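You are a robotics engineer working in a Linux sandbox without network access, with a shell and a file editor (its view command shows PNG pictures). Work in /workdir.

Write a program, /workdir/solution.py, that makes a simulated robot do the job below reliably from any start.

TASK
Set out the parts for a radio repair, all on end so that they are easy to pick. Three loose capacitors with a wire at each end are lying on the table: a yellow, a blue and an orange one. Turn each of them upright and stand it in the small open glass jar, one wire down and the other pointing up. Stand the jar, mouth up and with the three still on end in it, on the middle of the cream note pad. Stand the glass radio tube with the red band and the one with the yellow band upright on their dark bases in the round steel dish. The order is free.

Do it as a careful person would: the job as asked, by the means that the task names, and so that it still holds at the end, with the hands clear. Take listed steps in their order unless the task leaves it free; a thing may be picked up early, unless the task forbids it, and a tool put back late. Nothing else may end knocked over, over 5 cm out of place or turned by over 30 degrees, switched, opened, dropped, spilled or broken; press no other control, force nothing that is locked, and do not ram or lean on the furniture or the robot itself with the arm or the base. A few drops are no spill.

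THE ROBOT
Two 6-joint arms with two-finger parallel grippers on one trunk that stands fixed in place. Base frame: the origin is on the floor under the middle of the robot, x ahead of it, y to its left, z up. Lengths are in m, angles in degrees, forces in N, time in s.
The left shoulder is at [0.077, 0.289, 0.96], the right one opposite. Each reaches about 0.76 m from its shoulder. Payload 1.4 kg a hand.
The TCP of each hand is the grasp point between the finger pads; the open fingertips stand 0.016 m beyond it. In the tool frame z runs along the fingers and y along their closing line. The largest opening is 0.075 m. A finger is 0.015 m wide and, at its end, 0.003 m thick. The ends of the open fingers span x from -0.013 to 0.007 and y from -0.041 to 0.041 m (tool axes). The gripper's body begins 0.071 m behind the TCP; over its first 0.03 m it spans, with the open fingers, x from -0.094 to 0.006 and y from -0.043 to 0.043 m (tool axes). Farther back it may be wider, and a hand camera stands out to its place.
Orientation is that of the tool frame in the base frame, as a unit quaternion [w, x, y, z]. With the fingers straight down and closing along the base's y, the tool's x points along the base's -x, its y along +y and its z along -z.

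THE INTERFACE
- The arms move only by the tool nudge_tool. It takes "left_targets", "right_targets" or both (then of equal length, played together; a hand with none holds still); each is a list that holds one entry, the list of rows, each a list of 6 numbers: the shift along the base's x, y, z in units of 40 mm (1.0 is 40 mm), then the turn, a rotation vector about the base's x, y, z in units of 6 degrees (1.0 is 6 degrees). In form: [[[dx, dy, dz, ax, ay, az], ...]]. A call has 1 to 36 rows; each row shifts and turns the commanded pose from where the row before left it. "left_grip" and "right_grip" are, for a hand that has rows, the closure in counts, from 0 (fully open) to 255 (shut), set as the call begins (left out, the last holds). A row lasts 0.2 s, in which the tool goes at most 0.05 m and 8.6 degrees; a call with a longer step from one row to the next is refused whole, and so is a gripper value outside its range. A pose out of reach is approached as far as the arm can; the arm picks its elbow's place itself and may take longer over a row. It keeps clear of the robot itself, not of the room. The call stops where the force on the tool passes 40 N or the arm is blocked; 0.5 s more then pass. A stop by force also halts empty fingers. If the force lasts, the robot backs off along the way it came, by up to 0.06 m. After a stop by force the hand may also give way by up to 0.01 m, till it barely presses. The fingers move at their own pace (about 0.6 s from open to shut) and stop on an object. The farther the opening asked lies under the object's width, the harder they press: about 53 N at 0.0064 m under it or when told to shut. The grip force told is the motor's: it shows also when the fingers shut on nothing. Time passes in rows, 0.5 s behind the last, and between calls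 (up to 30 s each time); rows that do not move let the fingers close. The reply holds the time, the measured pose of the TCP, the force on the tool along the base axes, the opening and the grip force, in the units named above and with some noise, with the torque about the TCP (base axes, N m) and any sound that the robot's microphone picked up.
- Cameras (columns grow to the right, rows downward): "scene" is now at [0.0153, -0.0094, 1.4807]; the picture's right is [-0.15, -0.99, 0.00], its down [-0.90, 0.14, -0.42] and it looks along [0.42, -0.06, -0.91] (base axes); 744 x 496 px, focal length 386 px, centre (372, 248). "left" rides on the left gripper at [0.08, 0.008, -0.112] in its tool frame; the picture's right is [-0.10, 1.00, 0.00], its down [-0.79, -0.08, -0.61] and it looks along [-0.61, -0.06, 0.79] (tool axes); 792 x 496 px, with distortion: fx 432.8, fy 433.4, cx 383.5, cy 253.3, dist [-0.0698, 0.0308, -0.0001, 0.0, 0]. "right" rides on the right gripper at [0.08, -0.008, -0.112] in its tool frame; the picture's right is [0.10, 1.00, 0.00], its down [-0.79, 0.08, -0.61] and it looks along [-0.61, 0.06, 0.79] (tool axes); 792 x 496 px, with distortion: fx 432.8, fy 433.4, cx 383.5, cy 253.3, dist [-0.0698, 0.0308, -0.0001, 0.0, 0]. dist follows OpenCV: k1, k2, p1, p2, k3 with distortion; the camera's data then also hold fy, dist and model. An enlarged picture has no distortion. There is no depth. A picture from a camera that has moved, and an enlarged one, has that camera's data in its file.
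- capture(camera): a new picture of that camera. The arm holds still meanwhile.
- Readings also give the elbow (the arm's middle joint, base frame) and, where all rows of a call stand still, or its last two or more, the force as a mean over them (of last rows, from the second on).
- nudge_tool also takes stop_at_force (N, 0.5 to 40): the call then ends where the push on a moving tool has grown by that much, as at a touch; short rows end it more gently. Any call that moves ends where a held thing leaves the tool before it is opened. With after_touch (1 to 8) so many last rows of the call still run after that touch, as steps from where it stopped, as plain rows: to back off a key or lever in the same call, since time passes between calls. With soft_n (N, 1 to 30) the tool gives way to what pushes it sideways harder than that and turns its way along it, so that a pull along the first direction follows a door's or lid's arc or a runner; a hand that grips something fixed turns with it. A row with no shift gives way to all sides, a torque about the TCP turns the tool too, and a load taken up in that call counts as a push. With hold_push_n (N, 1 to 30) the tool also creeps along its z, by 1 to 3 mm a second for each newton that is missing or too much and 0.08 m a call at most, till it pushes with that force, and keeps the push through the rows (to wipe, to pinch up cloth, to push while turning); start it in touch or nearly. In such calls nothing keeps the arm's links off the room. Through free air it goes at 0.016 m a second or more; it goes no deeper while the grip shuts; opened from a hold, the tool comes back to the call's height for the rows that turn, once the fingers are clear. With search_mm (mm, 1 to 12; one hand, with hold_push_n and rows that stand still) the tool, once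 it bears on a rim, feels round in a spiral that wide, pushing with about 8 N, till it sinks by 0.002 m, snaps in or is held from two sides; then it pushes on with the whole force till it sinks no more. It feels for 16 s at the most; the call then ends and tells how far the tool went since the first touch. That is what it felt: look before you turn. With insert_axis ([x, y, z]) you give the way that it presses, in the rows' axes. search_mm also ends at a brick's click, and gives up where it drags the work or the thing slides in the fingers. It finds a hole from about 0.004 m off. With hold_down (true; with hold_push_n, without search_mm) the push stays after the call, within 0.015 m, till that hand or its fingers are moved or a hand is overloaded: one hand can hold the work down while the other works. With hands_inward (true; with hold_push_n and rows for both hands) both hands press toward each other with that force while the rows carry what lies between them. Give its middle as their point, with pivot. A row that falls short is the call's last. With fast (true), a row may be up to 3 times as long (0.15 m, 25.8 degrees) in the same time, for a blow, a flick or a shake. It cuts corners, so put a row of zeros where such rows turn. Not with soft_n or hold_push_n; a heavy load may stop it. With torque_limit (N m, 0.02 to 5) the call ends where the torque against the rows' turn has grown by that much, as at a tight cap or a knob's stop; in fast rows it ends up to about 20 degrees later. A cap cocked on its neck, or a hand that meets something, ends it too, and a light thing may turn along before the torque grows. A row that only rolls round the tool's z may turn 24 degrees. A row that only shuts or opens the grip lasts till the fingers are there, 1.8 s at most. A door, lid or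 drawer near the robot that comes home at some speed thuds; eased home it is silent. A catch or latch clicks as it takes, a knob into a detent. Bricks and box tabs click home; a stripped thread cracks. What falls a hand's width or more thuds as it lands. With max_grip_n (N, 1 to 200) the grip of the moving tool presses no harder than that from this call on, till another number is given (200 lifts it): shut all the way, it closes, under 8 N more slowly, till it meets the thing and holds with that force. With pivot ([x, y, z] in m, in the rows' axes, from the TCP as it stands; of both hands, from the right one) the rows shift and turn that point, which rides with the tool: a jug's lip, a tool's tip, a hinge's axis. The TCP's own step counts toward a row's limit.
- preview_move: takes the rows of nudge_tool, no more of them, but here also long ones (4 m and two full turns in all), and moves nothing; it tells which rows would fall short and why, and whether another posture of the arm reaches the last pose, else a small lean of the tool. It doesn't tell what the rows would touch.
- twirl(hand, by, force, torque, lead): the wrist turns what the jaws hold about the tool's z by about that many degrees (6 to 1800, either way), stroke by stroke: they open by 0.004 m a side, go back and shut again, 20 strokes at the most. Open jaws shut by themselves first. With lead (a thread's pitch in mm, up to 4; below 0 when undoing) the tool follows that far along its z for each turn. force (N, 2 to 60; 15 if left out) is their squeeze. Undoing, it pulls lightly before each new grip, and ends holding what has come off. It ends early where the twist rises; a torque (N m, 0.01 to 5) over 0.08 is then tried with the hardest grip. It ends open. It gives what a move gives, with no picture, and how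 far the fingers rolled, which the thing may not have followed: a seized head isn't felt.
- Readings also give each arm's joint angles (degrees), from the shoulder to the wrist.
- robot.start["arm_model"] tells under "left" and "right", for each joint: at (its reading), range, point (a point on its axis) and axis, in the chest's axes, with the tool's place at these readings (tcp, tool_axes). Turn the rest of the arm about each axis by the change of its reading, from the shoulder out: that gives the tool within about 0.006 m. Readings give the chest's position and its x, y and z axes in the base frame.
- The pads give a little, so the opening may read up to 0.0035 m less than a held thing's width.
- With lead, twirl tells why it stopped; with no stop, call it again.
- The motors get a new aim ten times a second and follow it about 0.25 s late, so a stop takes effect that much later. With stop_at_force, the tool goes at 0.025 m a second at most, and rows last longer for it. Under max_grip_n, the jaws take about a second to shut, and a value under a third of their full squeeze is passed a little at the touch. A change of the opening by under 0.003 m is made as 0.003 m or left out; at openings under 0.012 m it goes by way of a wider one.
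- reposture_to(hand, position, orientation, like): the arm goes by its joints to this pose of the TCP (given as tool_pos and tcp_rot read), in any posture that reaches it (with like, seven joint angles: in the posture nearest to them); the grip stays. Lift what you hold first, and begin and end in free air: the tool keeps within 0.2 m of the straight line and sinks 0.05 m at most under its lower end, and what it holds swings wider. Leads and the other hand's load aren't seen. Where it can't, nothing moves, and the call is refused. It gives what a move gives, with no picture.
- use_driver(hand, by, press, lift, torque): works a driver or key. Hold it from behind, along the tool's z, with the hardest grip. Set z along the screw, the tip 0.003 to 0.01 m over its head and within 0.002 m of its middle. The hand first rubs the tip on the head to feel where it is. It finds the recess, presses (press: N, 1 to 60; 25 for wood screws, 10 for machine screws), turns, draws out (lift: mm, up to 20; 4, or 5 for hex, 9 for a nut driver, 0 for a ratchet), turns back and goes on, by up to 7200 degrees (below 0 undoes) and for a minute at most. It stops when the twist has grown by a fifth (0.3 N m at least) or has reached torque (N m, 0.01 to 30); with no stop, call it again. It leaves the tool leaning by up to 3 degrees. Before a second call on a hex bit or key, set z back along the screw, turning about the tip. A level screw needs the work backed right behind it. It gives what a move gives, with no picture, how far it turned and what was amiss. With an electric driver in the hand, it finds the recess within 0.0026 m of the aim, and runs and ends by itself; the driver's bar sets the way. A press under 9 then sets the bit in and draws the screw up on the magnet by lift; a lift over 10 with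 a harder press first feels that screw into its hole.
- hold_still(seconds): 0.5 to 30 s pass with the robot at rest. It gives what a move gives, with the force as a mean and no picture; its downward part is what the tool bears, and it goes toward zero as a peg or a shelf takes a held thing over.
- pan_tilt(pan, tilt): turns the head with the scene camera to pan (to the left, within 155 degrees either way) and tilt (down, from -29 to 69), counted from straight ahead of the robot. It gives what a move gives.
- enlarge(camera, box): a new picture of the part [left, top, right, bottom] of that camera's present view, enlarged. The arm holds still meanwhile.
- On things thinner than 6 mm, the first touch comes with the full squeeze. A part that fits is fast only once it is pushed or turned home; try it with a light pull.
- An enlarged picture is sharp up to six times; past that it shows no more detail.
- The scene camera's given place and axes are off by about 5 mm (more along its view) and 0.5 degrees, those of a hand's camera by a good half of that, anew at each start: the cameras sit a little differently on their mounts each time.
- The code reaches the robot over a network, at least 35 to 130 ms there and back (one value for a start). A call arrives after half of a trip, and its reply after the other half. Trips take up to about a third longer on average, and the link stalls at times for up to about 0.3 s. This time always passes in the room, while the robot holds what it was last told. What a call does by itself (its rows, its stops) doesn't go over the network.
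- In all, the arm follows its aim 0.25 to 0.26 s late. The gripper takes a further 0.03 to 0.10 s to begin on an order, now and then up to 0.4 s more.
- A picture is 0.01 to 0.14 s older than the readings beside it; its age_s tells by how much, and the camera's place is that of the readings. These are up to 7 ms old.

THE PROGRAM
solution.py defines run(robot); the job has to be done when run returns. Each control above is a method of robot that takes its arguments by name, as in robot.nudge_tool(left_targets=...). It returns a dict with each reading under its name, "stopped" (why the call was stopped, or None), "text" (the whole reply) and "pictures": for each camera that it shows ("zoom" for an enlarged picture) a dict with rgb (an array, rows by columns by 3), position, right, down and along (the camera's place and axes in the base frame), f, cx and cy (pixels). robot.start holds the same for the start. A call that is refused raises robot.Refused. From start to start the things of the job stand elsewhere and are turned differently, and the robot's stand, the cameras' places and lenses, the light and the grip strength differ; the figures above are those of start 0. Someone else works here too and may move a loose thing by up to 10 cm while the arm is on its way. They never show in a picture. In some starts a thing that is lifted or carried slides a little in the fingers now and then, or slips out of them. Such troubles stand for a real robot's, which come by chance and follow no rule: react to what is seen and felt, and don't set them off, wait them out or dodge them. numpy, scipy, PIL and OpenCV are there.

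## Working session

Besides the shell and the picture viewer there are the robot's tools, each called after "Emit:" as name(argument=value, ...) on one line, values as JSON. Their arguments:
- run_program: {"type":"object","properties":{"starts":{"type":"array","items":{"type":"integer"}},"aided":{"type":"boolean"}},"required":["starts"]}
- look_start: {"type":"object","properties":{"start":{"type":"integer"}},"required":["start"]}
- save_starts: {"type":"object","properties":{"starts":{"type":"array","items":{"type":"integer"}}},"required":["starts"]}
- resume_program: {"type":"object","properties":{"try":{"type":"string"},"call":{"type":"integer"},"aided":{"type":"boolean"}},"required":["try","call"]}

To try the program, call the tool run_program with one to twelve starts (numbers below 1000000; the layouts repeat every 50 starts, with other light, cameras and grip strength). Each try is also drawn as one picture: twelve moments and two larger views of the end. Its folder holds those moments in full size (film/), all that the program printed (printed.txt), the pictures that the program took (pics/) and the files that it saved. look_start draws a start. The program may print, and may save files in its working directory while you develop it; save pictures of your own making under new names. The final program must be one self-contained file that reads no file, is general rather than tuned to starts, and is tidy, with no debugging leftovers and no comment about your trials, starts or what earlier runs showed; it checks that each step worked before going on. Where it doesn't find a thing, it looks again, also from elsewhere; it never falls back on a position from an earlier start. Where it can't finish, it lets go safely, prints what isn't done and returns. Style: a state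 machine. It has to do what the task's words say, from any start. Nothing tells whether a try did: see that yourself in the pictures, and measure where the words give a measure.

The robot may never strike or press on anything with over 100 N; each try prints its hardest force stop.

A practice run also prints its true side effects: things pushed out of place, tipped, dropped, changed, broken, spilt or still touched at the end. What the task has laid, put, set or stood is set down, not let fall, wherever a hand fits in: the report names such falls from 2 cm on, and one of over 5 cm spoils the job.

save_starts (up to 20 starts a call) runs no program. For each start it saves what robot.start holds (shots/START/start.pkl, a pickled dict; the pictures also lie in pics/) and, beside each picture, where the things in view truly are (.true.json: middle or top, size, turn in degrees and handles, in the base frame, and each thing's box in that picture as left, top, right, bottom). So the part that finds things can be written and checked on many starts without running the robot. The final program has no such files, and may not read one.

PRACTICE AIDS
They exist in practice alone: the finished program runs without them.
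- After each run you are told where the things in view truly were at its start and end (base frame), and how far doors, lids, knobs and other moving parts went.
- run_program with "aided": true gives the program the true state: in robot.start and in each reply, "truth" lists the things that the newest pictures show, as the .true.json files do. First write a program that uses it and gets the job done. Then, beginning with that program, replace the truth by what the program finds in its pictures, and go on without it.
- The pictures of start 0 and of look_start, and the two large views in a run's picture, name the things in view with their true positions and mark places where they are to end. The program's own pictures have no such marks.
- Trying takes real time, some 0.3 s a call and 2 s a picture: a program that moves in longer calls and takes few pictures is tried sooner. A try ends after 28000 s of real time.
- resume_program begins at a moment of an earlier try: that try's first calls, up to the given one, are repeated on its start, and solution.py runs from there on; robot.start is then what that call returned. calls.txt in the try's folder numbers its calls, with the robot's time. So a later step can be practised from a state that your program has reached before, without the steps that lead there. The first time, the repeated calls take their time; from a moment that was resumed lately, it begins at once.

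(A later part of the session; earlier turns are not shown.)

View /workdir/runs/041_start36/film.png

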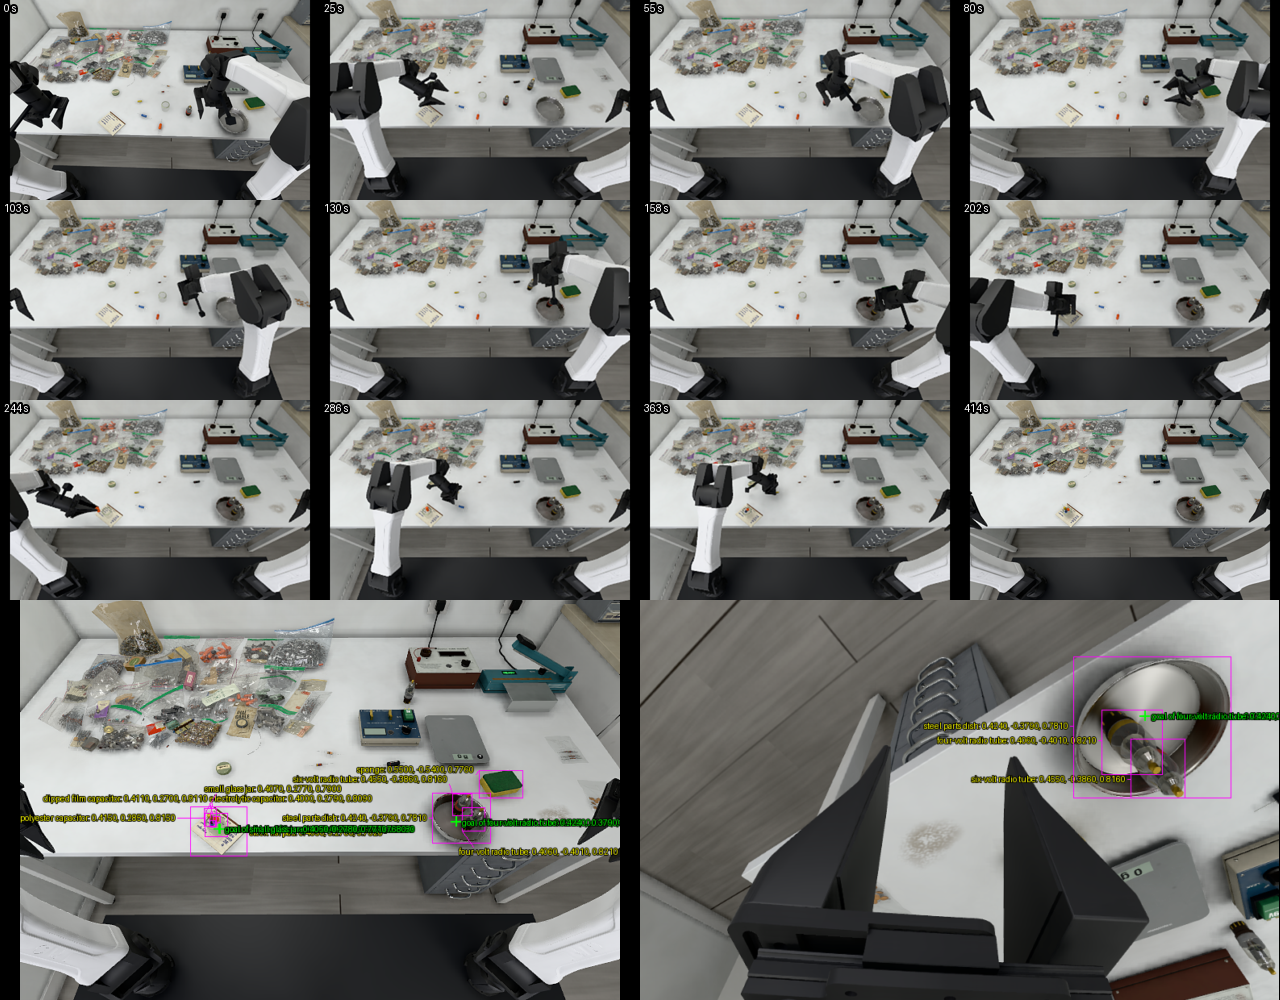

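```bash
cd /workdir && ls runs/041_start36/pics | tail -8; cat > dev/endjar.py <<'EOF'
import sys,glob,cv2,numpy as np
tiles=[]
for d in sorted(glob.glob(f'/workdir/runs/{sys.argv[1]}_start*')):
    fs=sorted(glob.glob(d+'/pics/*_left.*g')+glob.glob(d+'/pics/*_right.*g'))
    im=cv2.imread(fs[-1])
    hsv=cv2.cvtColor(im,cv2.COLOR_BGR2HSV)
    m=((hsv[...,0]>4)&(hsv[...,0]<18)&(hsv[...,1]>140)&(hsv[...,2]>90)).astype(np.uint8)
    n,l,s,c=cv2.connectedComponentsWithStats(m)
    k=1+s[1:,4].argmax(); x,y=c[k].astype(int)
    p=cv2.copyMakeBorder(im,150,150,150,150,cv2.BORDER_CONSTANT)
    t=cv2.resize(p[y+150-110:y+150+130,x+150-110:x+150+110],None,fx=1.35,fy=1.35,interpolation=cv2.INTER_CUBIC)
    cv2.putText(t,d.split('_')[-1],(4,16),0,.6,(255,0,255),2)
    tiles.append(t)
while len(tiles)%5: tiles.append(np.zeros_like(tiles[0]))
cv2.imwrite('/workdir/v.png',np.vstack([np.hstack(tiles[i:i+5]) for i in range(0,len(tiles),5)]))
EOF
python3 dev/endjar.py 041
```

```text
248_left.json
248_left.png
256_left.json
256_left.png
258_zoom.json
258_zoom.png
259_zoom.json
259_zoom.png
```

View /workdir/v.png

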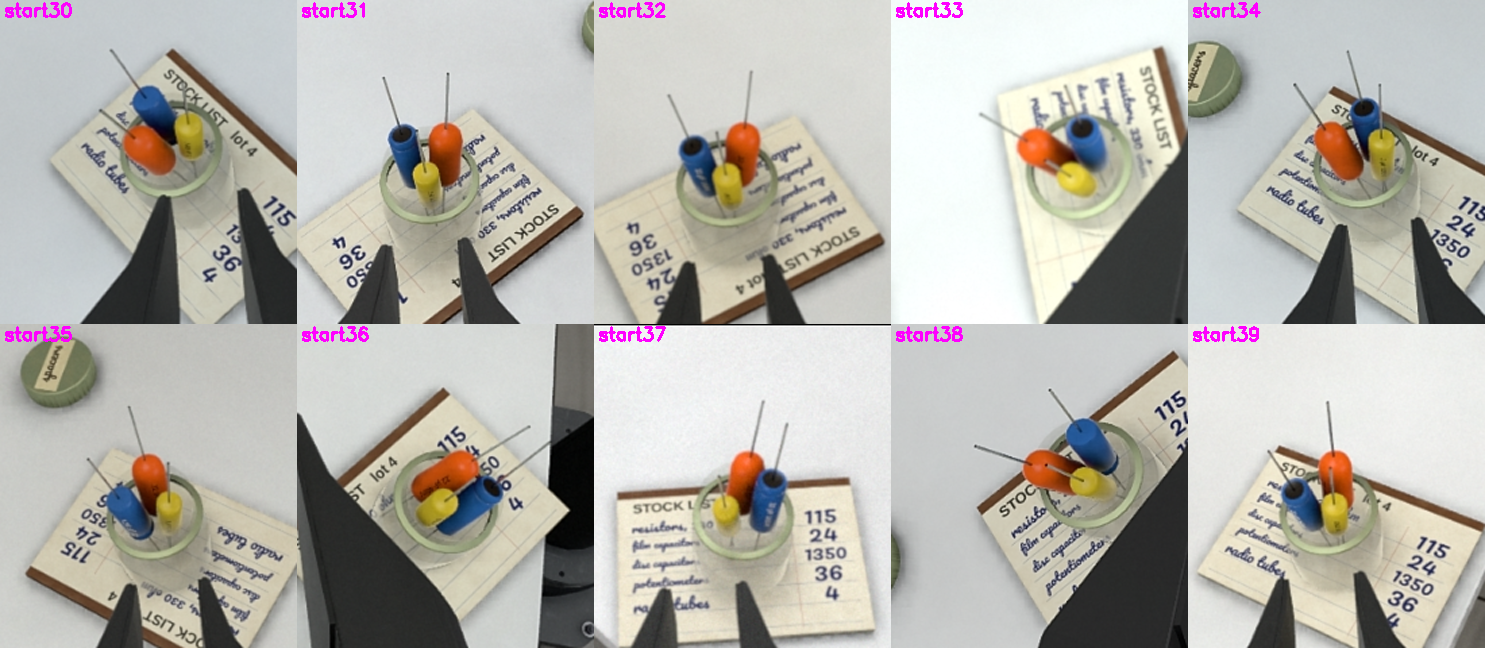

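Emit:
run_program(starts=[40,41,42,43,44,45,46,47,48,49])

```text
start 40: the program ran to its end; ended at 427 s after 227 calls; force stops 0; side effects: none; picture: runs/042_start40/film.png
truly, at the start (base frame, m): electrolytic capacitor middle [0.436, 0.096, 0.766], turned 113.0 degrees; nut jar top [0.563, 0.091, 0.764], turned 72.0 degrees; dipped film capacitor middle [0.479, -0.132, 0.767], turned -70.0 degrees; polyester capacitor middle [0.499, 0.094, 0.765], turned 71.0 degrees; small glass jar middle [0.563, 0.091, 0.786], turned 72.0 degrees; stock list pad middle [0.426, 0.373, 0.762], turned -134.0 degrees; six-volt radio tube middle [0.57, -0.16, 0.802], turned 32.0 degrees; dish top [0.452, -0.357, 0.774], turned -34.0 degrees; four-volt radio tube middle [0.527, -0.219, 0.807], turned 156.0 degrees; steel parts dish middle [0.452, -0.357, 0.781], turned -34.0 degrees; large carbon resistor middle [0.635, 0.0, 0.764], turned -82.0 degrees; old paper capacitor middle [0.635, -0.235, 0.768], turned -80.0 degrees; jar lid middle [0.62, 0.3, 0.766], turned -90.0 degrees; film resistor middle [0.685, -0.035, 0.764], turned -102.0 degrees
truly, at the end (base frame, m): electrolytic capacitor middle [0.434, 0.384, 0.815], turned 49.0 degrees; nut jar top [0.43, 0.374, 0.768], turned 118.0 degrees; dipped film capacitor middle [0.438, 0.37, 0.814], turned -140.0 degrees; polyester capacitor middle [0.419, 0.375, 0.814], turned -174.0 degrees; small glass jar middle [0.43, 0.374, 0.79], turned 118.0 degrees; stock list pad middle [0.426, 0.373, 0.762], turned -134.0 degrees; six-volt radio tube middle [0.481, -0.359, 0.816], turned 2.0 degrees; dish top [0.452, -0.357, 0.774], turned -34.0 degrees; four-volt radio tube middle [0.431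, -0.339, 0.821], turned 131.0 degrees; steel parts dish middle [0.452, -0.357, 0.781], turned -34.0 degrees; sponge middle [0.55, -0.54, 0.776]
truly, parts that move: tester test key slides from 0 (shut) to 2 (open) mm: -0 at the start, -0 to -0 on the way, -0 at the end; tester range dial turns from 0 (shut) to 120 (open) degrees: 0 at the start, 0 to 0 on the way, 0 at the end; left sprung contact slides from 0 (shut) to 1 (open) mm: -0 at the start, -0 to -0 on the way, -0 at the end; parts scale tare button slides from 0 (shut) to 2 (open) mm: -0 at the start, -0 to -0 on the way, -0 at the end; right sprung contact slides from 0 (shut) to 1 (open) mm: -0 at the start, -0 to -0 on the way, -0 at the end
Setback: the jar is not seen where it should be.

start 41: the program ran to its end; ended at 411 s after 224 calls; force stops 0; side effects: none; picture: runs/042_start41/film.png
truly, at the start (base frame, m): electrolytic capacitor middle [0.386, 0.204, 0.766], turned 13.0 degrees; nut jar top [0.38, 0.052, 0.764], turned -41.0 degrees; dipped film capacitor middle [0.386, -0.109, 0.767], turned 95.0 degrees; polyester capacitor middle [0.527, 0.219, 0.765], turned 21.0 degrees; small glass jar middle [0.38, 0.052, 0.786], turned -41.0 degrees; stock list pad middle [0.445, 0.323, 0.762], turned -5.0 degrees; six-volt radio tube middle [0.577, -0.031, 0.802], turned 57.0 degrees; dish top [0.458, -0.31, 0.774], turned -47.0 degrees; four-volt radio tube middle [0.516, -0.151, 0.807], turned -49.0 degrees; steel parts dish middle [0.458, -0.31, 0.781], turned -47.0 degrees; old paper capacitor middle [0.635, -0.185, 0.768], turned -80.0 degrees; large carbon resistor middle [0.635, 0.05, 0.764], turned -82.0 degrees; jar lid middle [0.62, 0.35, 0.766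], turned -90.0 degrees; film resistor middle [0.685, 0.015, 0.764], turned -102.0 degrees
truly, at the end (base frame, m): electrolytic capacitor middle [0.434, 0.322, 0.814], turned 28.0 degrees; nut jar top [0.444, 0.324, 0.768], turned -2.0 degrees; dipped film capacitor middle [0.45, 0.317, 0.815], turned -73.0 degrees; polyester capacitor middle [0.444, 0.335, 0.814], turned -88.0 degrees; small glass jar middle [0.444, 0.324, 0.79], turned -2.0 degrees; stock list pad middle [0.445, 0.323, 0.762], turned -5.0 degrees; six-volt radio tube middle [0.489, -0.312, 0.816], turned 31.0 degrees; dish top [0.458, -0.31, 0.774], turned -47.0 degrees; four-volt radio tube middle [0.448, -0.284, 0.821], turned -97.0 degrees; steel parts dish middle [0.458, -0.31, 0.781], turned -47.0 degrees; sponge middle [0.55, -0.49, 0.776]; unsealed disc pouch middle [0.51, -0.78, 0.764], turned -96.0 degrees
truly, parts that move: tester test key slides from 0 (shut) to 2 (open) mm: -0 at the start, -0 to -0 on the way, -0 at the end; tester range dial turns from 0 (shut) to 120 (open) degrees: 0 at the start, 0 to 0 on the way, 0 at the end; left sprung contact slides from 0 (shut) to 1 (open) mm: -0 at the start, -0 to -0 on the way, -0 at the end; parts scale tare button slides from 0 (shut) to 2 (open) mm: -0 at the start, -0 to -0 on the way, -0 at the end

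start 42: the program ran to its end; ended at 465 s after 231 calls; force stops 0; side effects: none; picture: runs/042_start42/film.png
truly, at the start (base frame, m): electrolytic capacitor middle [0.378, 0.136, 0.766], turned -11.0 degrees; nut jar top [0.508, 0.003, 0.764], turned 104.0 degrees; dipped film capacitor middle [0.386, -0.064, 0.767], turned 45.0 degrees; polyester capacitor middle [0.465, 0.214, 0.765], turned 159.0 degrees; small glass jar middle [0.508, 0.003, 0.786], turned 104.0 degrees; stock list pad middle [0.434, 0.411, 0.762], turned -49.0 degrees; six-volt radio tube middle [0.461, -0.112, 0.802], turned -74.0 degrees; dish top [0.427, -0.258, 0.774], turned 17.0 degrees; four-volt radio tube middle [0.563, -0.213, 0.807], turned -157.0 degrees; steel parts dish middle [0.427, -0.258, 0.781], turned 17.0 degrees; old paper capacitor middle [0.635, -0.185, 0.768], turned -80.0 degrees; jar lid middle [0.62, 0.35, 0.766], turned -90.0 degrees
truly, at the end (base frame, m): electrolytic capacitor middle [0.443, 0.407, 0.815], turned 153.0 degrees; nut jar top [0.434, 0.412, 0.768], turned 152.0 degrees; dipped film capacitor middle [0.429, 0.419, 0.815], turned 136.0 degrees; polyester capacitor middle [0.429, 0.402, 0.815], turned -106.0 degrees; small glass jar middle [0.434, 0.412, 0.79], turned 152.0 degrees; stock list pad middle [0.434, 0.411, 0.762], turned -49.0 degrees; six-volt radio tube middle [0.457, -0.254, 0.816], turned -99.0 degrees; dish top [0.427, -0.258, 0.774], turned 17.0 degrees; four-volt radio tube middle [0.421, -0.281, 0.821], turned -127.0 degrees; steel parts dish middle [0.427, -0.258, 0.781], turned 17.0 degrees; sponge middle [0.55, -0.49, 0.776]; unsealed disc pouch middle [0.51, -0.78, 0.764], turned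 -96.0 degrees
truly, parts that move: tester test key slides from 0 (shut) to 2 (open) mm: -0 at the start, -0 to -0 on the way, -0 at the end; tester range dial turns from 0 (shut) to 120 (open) degrees: 0 at the start, 0 to 0 on the way, 0 at the end; parts scale tare button slides from 0 (shut) to 2 (open) mm: -0 at the start, -0 to -0 on the way, -0 at the end; right sprung contact slides from 0 (shut) to 1 (open) mm: -0 at the start, -0 to -0 on the way, -0 at the end; left sprung contact slides from 0 (shut) to 1 (open) mm: -0 at the start, -0 to -0 on the way, -0 at the end

start 43: the program ran to its end; ended at 436 s after 237 calls; force stops 0; side effects: none; picture: runs/042_start43/film.png
truly, at the start (base frame, m): electrolytic capacitor middle [0.48, 0.172, 0.766], turned -122.0 degrees; nut jar top [0.549, -0.01, 0.764], turned 8.0 degrees; dipped film capacitor middle [0.423, -0.086, 0.767], turned -173.0 degrees; polyester capacitor middle [0.575, 0.075, 0.765], turned -29.0 degrees; small glass jar middle [0.549, -0.01, 0.786], turned 8.0 degrees; stock list pad middle [0.52, 0.31, 0.762], turned -165.0 degrees; six-volt radio tube middle [0.545, -0.085, 0.802], turned 26.0 degrees; four-volt radio tube middle [0.527, -0.147, 0.807], turned 88.0 degrees; steel parts dish middle [0.538, -0.295, 0.781], turned -151.0 degrees; old paper capacitor middle [0.685, -0.235, 0.768], turned -80.0 degrees
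truly, at the end (base frame, m): electrolytic capacitor middle [0.529, 0.315, 0.81], turned 108.0 degrees; nut jar top [0.521, 0.31, 0.768], turned 41.0 degrees; dipped film capacitor middle [0.514, 0.312, 0.81], turned 90.0 degrees; polyester capacitor middle [0.525, 0.3, 0.815], turned 162.0 degrees; small glass jar middle [0.521, 0.31, 0.79], turned 41.0 degrees; stock list pad middle [0.52, 0.31, 0.762], turned -165.0 degrees; six-volt radio tube middle [0.574, -0.294, 0.816], turned -27.0 degrees; dish top [0.538, -0.295, 0.774], turned -151.0 degrees; four-volt radio tube middle [0.526, -0.27, 0.821], turned 43.0 degrees; sponge middle [0.6, -0.54, 0.776]; steel parts dish middle [0.538, -0.295, 0.781], turned -151.0 degrees
truly, parts that move: tester test key slides from 0 (shut) to 2 (open) mm: -0 at the start, -0 to -0 on the way, -0 at the end; tester range dial turns from 0 (shut) to 120 (open) degrees: 0 at the start, 0 to 0 on the way, 0 at the end; parts scale tare button slides from 0 (shut) to 2 (open) mm: -0 at the start, -0 to -0 on the way, -0 at the end
Setback: the orange capacitor is not seen where it should be.

start 44: the program ran to its end; ended at 429 s after 225 calls; force stops 0; side effects: none; picture: runs/042_start44/film.png
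truly, at the start (base frame, m): electrolytic capacitor middle [0.372, 0.099, 0.766], turned -120.0 degrees; nut jar top [0.564, 0.073, 0.764], turned -3.0 degrees; dipped film capacitor middle [0.425, -0.029, 0.767], turned -11.0 degrees; polyester capacitor middle [0.557, 0.149, 0.765], turned 45.0 degrees; small glass jar middle [0.564, 0.073, 0.786], turned -3.0 degrees; stock list pad middle [0.462, 0.338, 0.762], turned -64.0 degrees; six-volt radio tube middle [0.484, -0.089, 0.802], turned 130.0 degrees; dish top [0.402, -0.222, 0.774], turned -92.0 degrees; four-volt radio tube middle [0.549, -0.256, 0.807], turned 31.0 degrees; steel parts dish middle [0.402, -0.222, 0.781], turned -92.0 degrees; large carbon resistor middle [0.635, 0.05, 0.764], turned -82.0 degrees; old paper capacitor middle [0.635, -0.185, 0.768], turned -80.0 degrees; jar lid middle [0.62, 0.35, 0.766], turned -90.0 degrees; film resistor middle [0.685, 0.015, 0.764], turned -102.0 degrees
truly, at the end (base frame, m): electrolytic capacitor middle [0.462, 0.348, 0.815], turned -75.0 degrees; nut jar top [0.465, 0.339, 0.768], turned 21.0 degrees; dipped film capacitor middle [0.474, 0.338, 0.815], turned 169.0 degrees; polyester capacitor middle [0.458, 0.331, 0.814], turned 56.0 degrees; small glass jar middle [0.465, 0.339, 0.79], turned 21.0 degrees; stock list pad middle [0.462, 0.338, 0.762], turned -64.0 degrees; six-volt radio tube middle [0.435, -0.214, 0.816], turned 119.0 degrees; dish top [0.402, -0.222, 0.774], turned -92.0 degrees; four-volt radio tube middle [0.385, -0.2, 0.821], turned 10.0 degrees; sponge middle [0.55, -0.49, 0.776]; steel parts dish middle [0.402, -0.222, 0.781], turned -92.0 degrees; unsealed disc pouch middle [0.51, -0.78, 0.764], turned -96.0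 degrees
truly, parts that move: tester test key slides from 0 (shut) to 2 (open) mm: -0 at the start, -0 to -0 on the way, -0 at the end; tester range dial turns from 0 (shut) to 120 (open) degrees: 0 at the start, 0 to 0 on the way, 0 at the end; left sprung contact slides from 0 (shut) to 1 (open) mm: -0 at the start, -0 to -0 on the way, -0 at the end; parts scale tare button slides from 0 (shut) to 2 (open) mm: -0 at the start, -0 to -0 on the way, -0 at the end

start 45: the program ran to its end; ended at 488 s after 244 calls; force stops 0; side effects: none; picture: runs/042_start45/film.png
truly, at the start (base frame, m): electrolytic capacitor middle [0.465, -0.004, 0.766], turned -43.0 degrees; nut jar top [0.486, -0.123, 0.764], turned 173.0 degrees; dipped film capacitor middle [0.376, -0.145, 0.767], turned -72.0 degrees; polyester capacitor middle [0.57, 0.123, 0.765], turned 53.0 degrees; small glass jar middle [0.486, -0.123, 0.786], turned 173.0 degrees; stock list pad middle [0.414, 0.262, 0.762], turned 126.0 degrees; six-volt radio tube middle [0.585, -0.009, 0.802], turned 90.0 degrees; dish top [0.416, -0.371, 0.774], turned -28.0 degrees; four-volt radio tube middle [0.568, -0.307, 0.807], turned -77.0 degrees; steel parts dish middle [0.416, -0.371, 0.781], turned -28.0 degrees; large carbon resistor middle [0.635, 0.0, 0.764], turned -82.0 degrees; old paper capacitor middle [0.635, -0.235, 0.768], turned -80.0 degrees; jar lid middle [0.62, 0.3, 0.766], turned -90.0 degrees; film resistor middle [0.685, -0.035, 0.764], turned -102.0 degrees
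truly, at the end (base frame, m): electrolytic capacitor middle [0.411, 0.255, 0.814], turned -91.0 degrees; nut jar top [0.417, 0.262, 0.768], turned -142.0 degrees; dipped film capacitor middle [0.426, 0.262, 0.814], turned 171.0 degrees; polyester capacitor middle [0.409, 0.269, 0.815], turned 27.0 degrees; small glass jar middle [0.417, 0.262, 0.79], turned -142.0 degrees; stock list pad middle [0.414, 0.262, 0.762], turned 126.0 degrees; six-volt radio tube middle [0.448, -0.378, 0.816], turned 47.0 degrees; dish top [0.416, -0.371, 0.774], turned -28.0 degrees; four-volt radio tube middle [0.402, -0.39, 0.821], turned -60.0 degrees; steel parts dish middle [0.416, -0.371, 0.781], turned -28.0 degrees; sponge middle [0.55, -0.54, 0.776]
truly, parts that move: tester test key slides from 0 (shut) to 2 (open) mm: -0 at the start, -0 to -0 on the way, -0 at the end; tester range dial turns from 0 (shut) to 120 (open) degrees: 0 at the start, 0 to 0 on the way, 0 at the end; parts scale tare button slides from 0 (shut) to 2 (open) mm: -0 at the start, -0 to -0 on the way, -0 at the end; left sprung contact slides from 0 (shut) to 1 (open) mm: -0 at the start, -0 to -0 on the way, -0 at the end

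start 46: the program ran to its end; ended at 425 s after 230 calls; force stops 0; side effects: none; picture: runs/042_start46/film.png
truly, at the start (base frame, m): electrolytic capacitor middle [0.421, 0.018, 0.766], turned 42.0 degrees; nut jar top [0.63, -0.036, 0.764], turned 67.0 degrees; dipped film capacitor middle [0.464, -0.121, 0.767], turned -173.0 degrees; polyester capacitor middle [0.523, 0.091, 0.765], turned -85.0 degrees; small glass jar middle [0.63, -0.036, 0.786], turned 67.0 degrees; stock list pad middle [0.457, 0.268, 0.762], turned 89.0 degrees; six-volt radio tube middle [0.511, -0.067, 0.802], turned 127.0 degrees; four-volt radio tube middle [0.596, -0.224, 0.807], turned -103.0 degrees; steel parts dish middle [0.525, -0.401, 0.781], turned 64.0 degrees; old paper capacitor middle [0.685, -0.285, 0.768], turned -80.0 degrees
truly, at the end (base frame, m): electrolytic capacitor middle [0.448, 0.268, 0.814], turned -22.0 degrees; nut jar top [0.458, 0.266, 0.768], turned 107.0 degrees; dipped film capacitor middle [0.46, 0.259, 0.81], turned -156.0 degrees; polyester capacitor middle [0.462, 0.276, 0.814], turned -112.0 degrees; small glass jar middle [0.458, 0.266, 0.79], turned 107.0 degrees; stock list pad middle [0.457, 0.268, 0.762], turned 89.0 degrees; six-volt radio tube middle [0.56, -0.407, 0.816], turned 90.0 degrees; dish top [0.525, -0.401, 0.774], turned 64.0 degrees; four-volt radio tube middle [0.509, -0.421, 0.821], turned -105.0 degrees; steel parts dish middle [0.525, -0.401, 0.781], turned 64.0 degrees; sponge middle [0.6, -0.59, 0.776]
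truly, parts that move: tester test key slides from 0 (shut) to 2 (open) mm: -0 at the start, -0 to -0 on the way, -0 at the end; tester range dial turns from 0 (shut) to 120 (open) degrees: 0 at the start, 0 to 0 on the way, 0 at the end; parts scale tare button slides from 0 (shut) to 2 (open) mm: -0 at the start, -0 to -0 on the way, -0 at the end; left sprung contact slides from 0 (shut) to 1 (open) mm: -0 at the start, -0 to -0 on the way, -0 at the end

start 47: the program ran to its end; ended at 556 s after 287 calls; force stops 0; side effects: none; picture: runs/042_start47/film.png
truly, at the start (base frame, m): electrolytic capacitor middle [0.35, 0.082, 0.766], turned -66.0 degrees; nut jar top [0.458, -0.006, 0.764], turned -2.0 degrees; dipped film capacitor middle [0.431, -0.204, 0.767], turned -24.0 degrees; polyester capacitor middle [0.482, 0.079, 0.765], turned 34.0 degrees; small glass jar middle [0.458, -0.006, 0.786], turned -2.0 degrees; stock list pad middle [0.354, 0.308, 0.762], turned 160.0 degrees; six-volt radio tube middle [0.464, -0.139, 0.802], turned -132.0 degrees; dish top [0.385, -0.343, 0.774], turned 1.0 degrees; four-volt radio tube middle [0.502, -0.34, 0.807], turned 44.0 degrees; steel parts dish middle [0.385, -0.343, 0.781], turned 1.0 degrees; old paper capacitor middle [0.585, -0.285, 0.768], turned -80.0 degrees; large carbon resistor middle [0.585, -0.05, 0.764], turned -82.0 degrees; jar lid middle [0.57, 0.25, 0.766], turned -90.0 degrees; film resistor middle [0.635, -0.085, 0.764], turned -102.0 degrees; tester test key middle [0.691, -0.284, 0.8], slid to -0.0 (shut 0.0, open 0.002); tester range dial middle [0.693, -0.334, 0.808], turned to 0.0 degrees (shut 0.0, open 120.0)
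truly, at the end (base frame, m): electrolytic capacitor middle [0.363, 0.315, 0.815], turned -128.0 degrees; nut jar top [0.356, 0.309, 0.768], turned 51.0 degrees; dipped film capacitor middle [0.353, 0.3, 0.814], turned -77.0 degrees; polyester capacitor middle [0.345, 0.312, 0.814], turned 76.0 degrees; small glass jar middle [0.356, 0.309, 0.79], turned 51.0 degrees; stock list pad middle [0.355, 0.308, 0.762], turned 160.0 degrees; six-volt radio tube middle [0.415, -0.346, 0.816], turned -169.0 degrees; dish top [0.385, -0.343, 0.774], turned 1.0 degrees; four-volt radio tube middle [0.368, -0.365, 0.821], turned 65.0 degrees; steel parts dish middle [0.385, -0.343, 0.781], turned 1.0 degrees; sponge middle [0.5, -0.59, 0.776]; parts scale tare button middle [0.604, -0.56, 0.779], slid to -0.0 (shut 0.0, open 0.002)
truly, parts that move: tester test key slides from 0 (shut) to 2 (open) mm: -0 at the start, -0 to -0 on the way, -0 at the end; tester range dial turns from 0 (shut) to 120 (open) degrees: 0 at the start, 0 to 0 on the way, 0 at the end; parts scale tare button slides from 0 (shut) to 2 (open) mm: -0 at the start, -0 to -0 on the way, -0 at the end; left sprung contact slides from 0 (shut) to 1 (open) mm: -0 at the start, -0 to -0 on the way, -0 at the end
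Setback: the orange capacitor is not seen where it should be.

start 48: the program ran to its end; ended at 455 s after 249 calls; force stops 0; side effects: none; picture: runs/042_start48/film.png
truly, at the start (base frame, m): electrolytic capacitor middle [0.475, 0.14, 0.766], turned 58.0 degrees; nut jar top [0.626, 0.013, 0.764], turned -44.0 degrees; dipped film capacitor middle [0.459, -0.079, 0.767], turned 101.0 degrees; polyester capacitor middle [0.562, 0.211, 0.765], turned 113.0 degrees; small glass jar middle [0.626, 0.013, 0.786], turned -44.0 degrees; stock list pad middle [0.486, 0.375, 0.762], turned -87.0 degrees; six-volt radio tube middle [0.549, -0.05, 0.802], turned -80.0 degrees; dish top [0.554, -0.382, 0.774], turned 104.0 degrees; four-volt radio tube middle [0.526, -0.153, 0.807], turned 88.0 degrees; steel parts dish middle [0.554, -0.382, 0.781], turned 104.0 degrees; old paper capacitor middle [0.685, -0.235, 0.768], turned -80.0 degrees; large carbon resistor middle [0.685, 0.0, 0.764], turned -82.0 degrees; jar lid middle [0.67, 0.3, 0.766], turned -90.0 degrees
truly, at the end (base frame, m): electrolytic capacitor middle [0.476, 0.374, 0.814], turned 6.0 degrees; nut jar top [0.486, 0.376, 0.768], turned -3.0 degrees; dipped film capacitor middle [0.49, 0.383, 0.815], turned 70.0 degrees; polyester capacitor middle [0.492, 0.366, 0.814], turned -64.0 degrees; small glass jar middle [0.486, 0.376, 0.79], turned -3.0 degrees; stock list pad middle [0.486, 0.375, 0.762], turned -87.0 degrees; six-volt radio tube middle [0.582, -0.384, 0.816], turned -122.0 degrees; dish top [0.554, -0.382, 0.774], turned 104.0 degrees; four-volt radio tube middle [0.533, -0.364, 0.821], turned 56.0 degrees; steel parts dish middle [0.554, -0.382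, 0.781], turned 104.0 degrees; sponge middle [0.6, -0.54, 0.776]
truly, parts that move: tester test key slides from 0 (shut) to 2 (open) mm: -0 at the start, -0 to -0 on the way, -0 at the end; tester range dial turns from 0 (shut) to 120 (open) degrees: 0 at the start, 0 to 0 on the way, 0 at the end; parts scale tare button slides from 0 (shut) to 2 (open) mm: -0 at the start, -0 to -0 on the way, -0 at the end; left sprung contact slides from 0 (shut) to 1 (open) mm: -0 at the start, -0 to -0 on the way, -0 at the end

start 49: the program ran to its end; ended at 468 s after 252 calls; force stops 0; side effects: none; picture: runs/042_start49/film.png
truly, at the start (base frame, m): electrolytic capacitor middle [0.556, 0.216, 0.766], turned 133.0 degrees; nut jar top [0.612, 0.003, 0.764], turned -86.0 degrees; dipped film capacitor middle [0.437, -0.016, 0.767], turned -86.0 degrees; polyester capacitor middle [0.637, 0.103, 0.765], turned -143.0 degrees; small glass jar middle [0.612, 0.003, 0.786], turned -86.0 degrees; stock list pad middle [0.444, 0.322, 0.762], turned 109.0 degrees; six-volt radio tube middle [0.595, -0.159, 0.802], turned -160.0 degrees; dish top [0.536, -0.33, 0.774], turned -7.0 degrees; four-volt radio tube middle [0.63, -0.212, 0.807], turned 72.0 degrees; steel parts dish middle [0.536, -0.33, 0.781], turned -7.0 degrees; old paper capacitor middle [0.685, -0.235, 0.768], turned -80.0 degrees
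truly, at the end (base frame, m): electrolytic capacitor middle [0.441, 0.332, 0.815], turned 77.0 degrees; nut jar top [0.444, 0.323, 0.768], turned -56.0 degrees; dipped film capacitor middle [0.453, 0.32, 0.815], turned 149.0 degrees; polyester capacitor middle [0.435, 0.317, 0.815], turned -134.0 degrees; small glass jar middle [0.444, 0.323, 0.79], turned -56.0 degrees; stock list pad middle [0.444, 0.322, 0.762], turned 109.0 degrees; six-volt radio tube middle [0.565, -0.331, 0.816], turned -131.0 degrees; dish top [0.536, -0.33, 0.774], turned -7.0 degrees; four-volt radio tube middle [0.525, -0.303, 0.821], turned 34.0 degrees; steel parts dish middle [0.536, -0.33, 0.781], turned -7.0 degrees; sponge middle [0.6, -0.54, 0.776]
truly, parts that move: tester test key slides from 0 (shut) to 2 (open) mm: -0 at the start, -0 to -0 on the way, -0 at the end; tester range dial turns from 0 (shut) to 120 (open) degrees: 0 at the start, 0 to 0 on the way, 0 at the end; parts scale tare button slides from 0 (shut) to 2 (open) mm: -0 at the start, -0 to -0 on the way, -0 at the end; left sprung contact slides from 0 (shut) to 1 (open) mm: -0 at the start, -0 to -0 on the way, -0 at the end
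Setback: the blue capacitor is not seen where it should be.
```

```bash
cd /workdir && python3 dev/endjar.py 042 && cp v.png v_end.png; for s in 40 43 47 49; do echo "== $s"; grep -n -E "enlarge" runs/042_start$s/calls.txt | awk 'NR%2==1' | cut -c1-40 | tr '\n' '|'; echo; ls runs/042_start$s/pics/*.png | xargs -n1 basename | sed 's/.png//; s/_left/L/; s/_right/R/; s/_zoom/Z/; s/_scene/S/' | tr '\n' ' '; echo; done
```

```text
== 40
4:4 9.0 s enlarge|33:33 84.9 s enlarge|57:57 123.6 s enlarge|81:81 160.2 s enlarge|90:90 176.8 s enlarge|119:119 221.6 s enlarge|156:156 295.2 s enlarge|191:191 361.8 s enlarge|226:226 427.0 s enlarge|
000L 000R 000S 005Z 006Z 009L 011L 014L 017L 019L 022L 028R 030R 033R 036R 038R 041R 043Z 044Z 048R 051R 053R 055R 059R 062R 065R 070R 072Z 073Z 077R 079R 082R 084R 088R 090R 092R 098R 101Z 102Z 105L 108L 111Z 112Z 116L 118L 120L 123L 129L 132L 137L 142L 144Z 145Z 149L 151L 153L 159L 163L 164L 166L 174L 176L 184L 186Z 187Z 190L 193L 195L 201L 205L 206L 208L 212L 215L 222L 224Z 225Z 229L 231L 233L 240L 242L 243L 245L 250L 253L 260L 262Z 263Z 
== 43
4:4 7.8 s enlarge|33:33 83.3 s enlarge|58:58 127.9 s enlarge|85:85 173.8 s enlarge|116:116 222.1 s enlarge|125:125 243.4 s enlarge|162:162 308.0 s enlarge|199:199 370.0 s enlarge|236:236 436.4 s enlarge|
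000L 000R 000S 005Z 006Z 009L 011L 014L 017L 019L 022L 028R 030R 033R 036R 038R 041R 043Z 044Z 049R 051R 053R 056R 060R 063R 066R 072R 075Z 076Z 080R 082R 084R 089R 094R 096R 099R 104R 107Z 108Z 111L 114L 116L 121L 128L 131L 134L 139L 142Z 143Z 146L 149L 152Z 153Z 157L 159L 161L 169L 172L 173L 176L 181L 183L 191L 193Z 194Z 197L 200L 202L 209L 213L 214L 216L 221L 223L 231L 233Z 234Z 237L 240L 244L 249L 253L 254L 256L 261L 263L 271L 273Z 274Z 
== 47
4:4 8.7 s enlarge|33:33 86.0 s enlarge|62:62 159.4 s enlarge|86:86 197.5 s enlarge|110:110 235.7 s enlarge|140:140 281.8 s enlarge|149:149 303.8 s enlarge|175:175 357.1 s enlarge|211:211 421.6 s enlarge|247:247 487.6 s enlarge|286:286 555.8 s enlarge|
000L 000R 000S 005Z 006Z 009L 011L 014L 017L 019L 022L 028R 030R 033R 036R 038R 041R 043Z 044Z 047L 049L 052L 055L 057L 060L 065R 068R 070R 073R 075R 078R 080Z 081Z 085R 087R 089R 091R 095R 097R 099R 105R 107Z 108Z 112R 114R 116R 118R 122R 124R 127R 132R 134Z 135Z 139L 141L 143L 146L 152L 154L 158L 165L 167Z 168Z 172L 174L 177Z 178Z 182R 184R 186R 192R 195R 198R 203R 206Z 207Z 211L 213L 215L 221L 225L 226L 228L 233L 235L 243L 245Z 246Z 249L 251L 254L 259L 263L 264L 266L 272L 274L 282L 284Z 285Z 288L 290L 293L 300L 303L 304L 306L 313L 316L 323L 325Z 326Z 
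== 49
4:4 7.8 s enlarge|33:33 83.2 s enlarge|58:58 123.2 s enlarge|83:83 162.8 s enlarge|110:110 206.4 s enlarge|145:145 274.3 s enlarge|171:171 318.2 s enlarge|180:180 335.2 s enlarge|216:216 400.6 s enlarge|251:251 468.0 s enlarge|
000L 000R 000S 005Z 006Z 009L 011L 014L 017L 019L 022L 028R 030R 033R 036R 038R 041R 043Z 044Z 048R 051R 053R 055R 059R 062R 064R 071R 074Z 075Z 079R 081R 083R 085R 089R 091R 095R 101R 103Z 104Z 108L 110L 112L 115L 119L 121L 126L 131L 134Z 135Z 138L 141L 143L 148L 152L 153L 155L 161L 163L 171L 173Z 174Z 178L 180L 182L 190L 192L 194L 199L 202Z 203Z 206L 208L 212Z 213Z 216L 218L 220L 227L 231L 232L 234L 239L 241L 249L 251Z 252Z 255L 257L 260L 265L 268L 269L 272L 277L 279L 286L 289Z 290Z 
```

```bash
cd /workdir && cat > /tmp/pairs.py <<'EOF'
import cv2,numpy as np
rows=[]
for s,a,b in ((40,101,111),(43,142,152),(47,167,177),(49,202,212)):
    r=[]
    for n in (a,b):
        im=np.hstack([cv2.imread(f'/workdir/runs/042_start{s}/pics/{n+k:03d}_zoom.png') for k in (0,1)])
        h,w=im.shape[:2]
        im=im[int(h*.2):int(h*.9), int(w*.15):int(w*.75)]
        im=cv2.resize(im,(700,int(700*im.shape[0]/im.shape[1])),interpolation=cv2.INTER_AREA)
        cv2.putText(im,f'{s}:{n}',(4,18),0,.6,(255,0,255),2)
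        r.append(im)
    rows.append(np.hstack(r))
cv2.imwrite('/workdir/v.png',np.vstack(rows))
EOF
python3 /tmp/pairs.py
```

```text
(no output)
```

View /workdir/v_end.png

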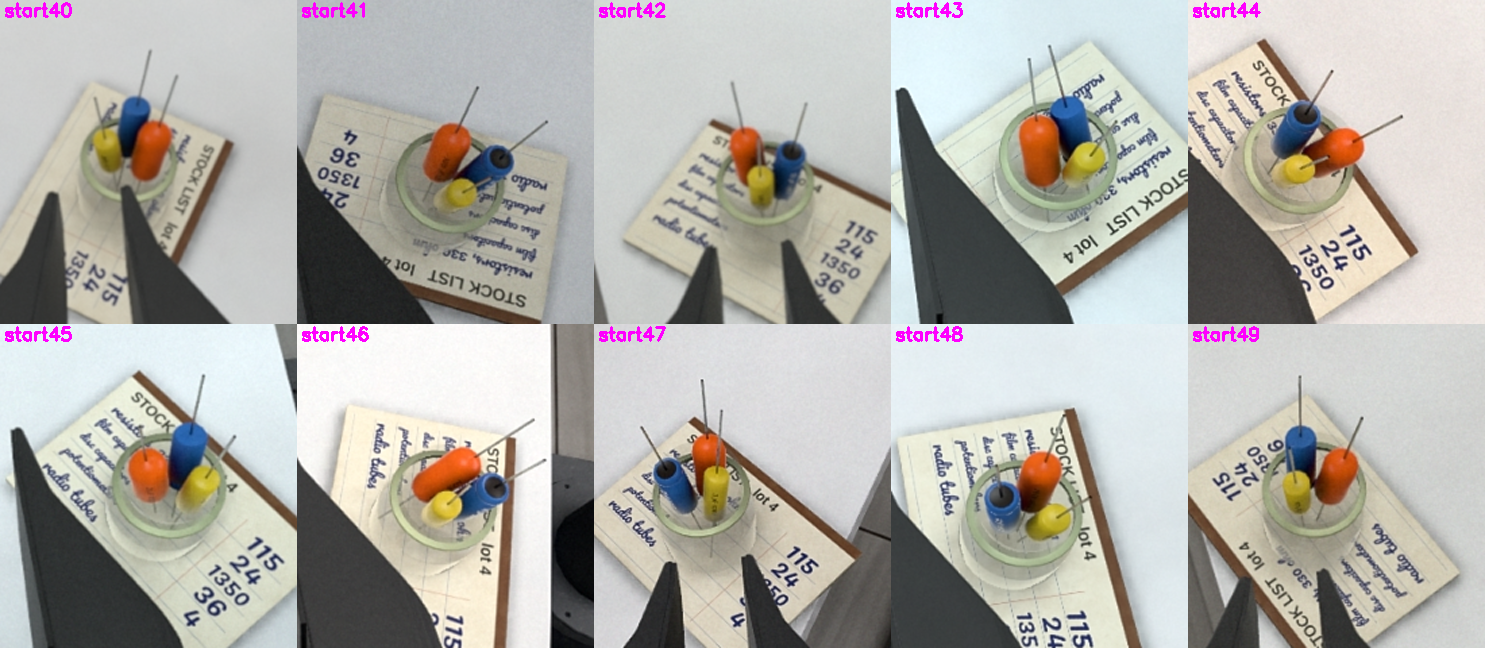

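View /workdir/v.png

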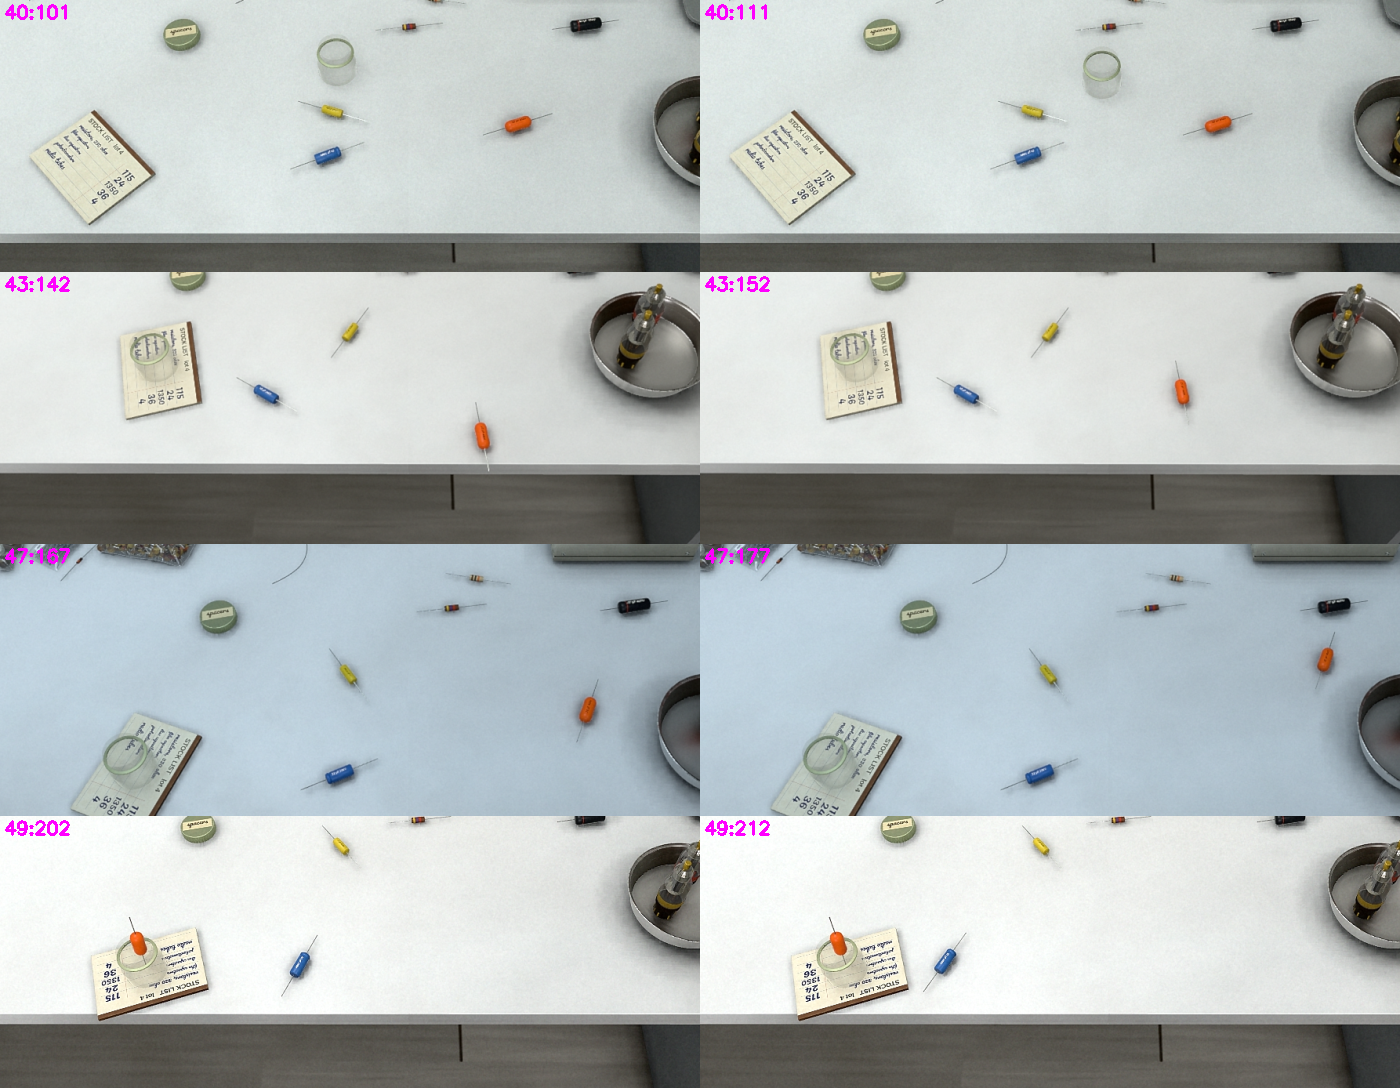

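```bash
cd /workdir && md5sum solution.py runs/041_start30/solution.py runs/042_start49/solution.py && grep -n -E "^(import|from) " solution.py && grep -c -E "open\(|truth|exec\(" solution.py
```

```text
ebb6c69b6b5406651a4cf6cca915ef34  solution.py
ebb6c69b6b5406651a4cf6cca915ef34  runs/041_start30/solution.py
ebb6c69b6b5406651a4cf6cca915ef34  runs/042_start49/solution.py
11:import itertools
12:from contextlib import suppress
13:from dataclasses import dataclass, replace
14:from functools import cached_property
16:import cv2
17:import numpy as np
18:from scipy.linalg import block_diag
19:from scipy.spatial import ConvexHull, cKDTree
20:from scipy.spatial.transform import Rotation
0
```

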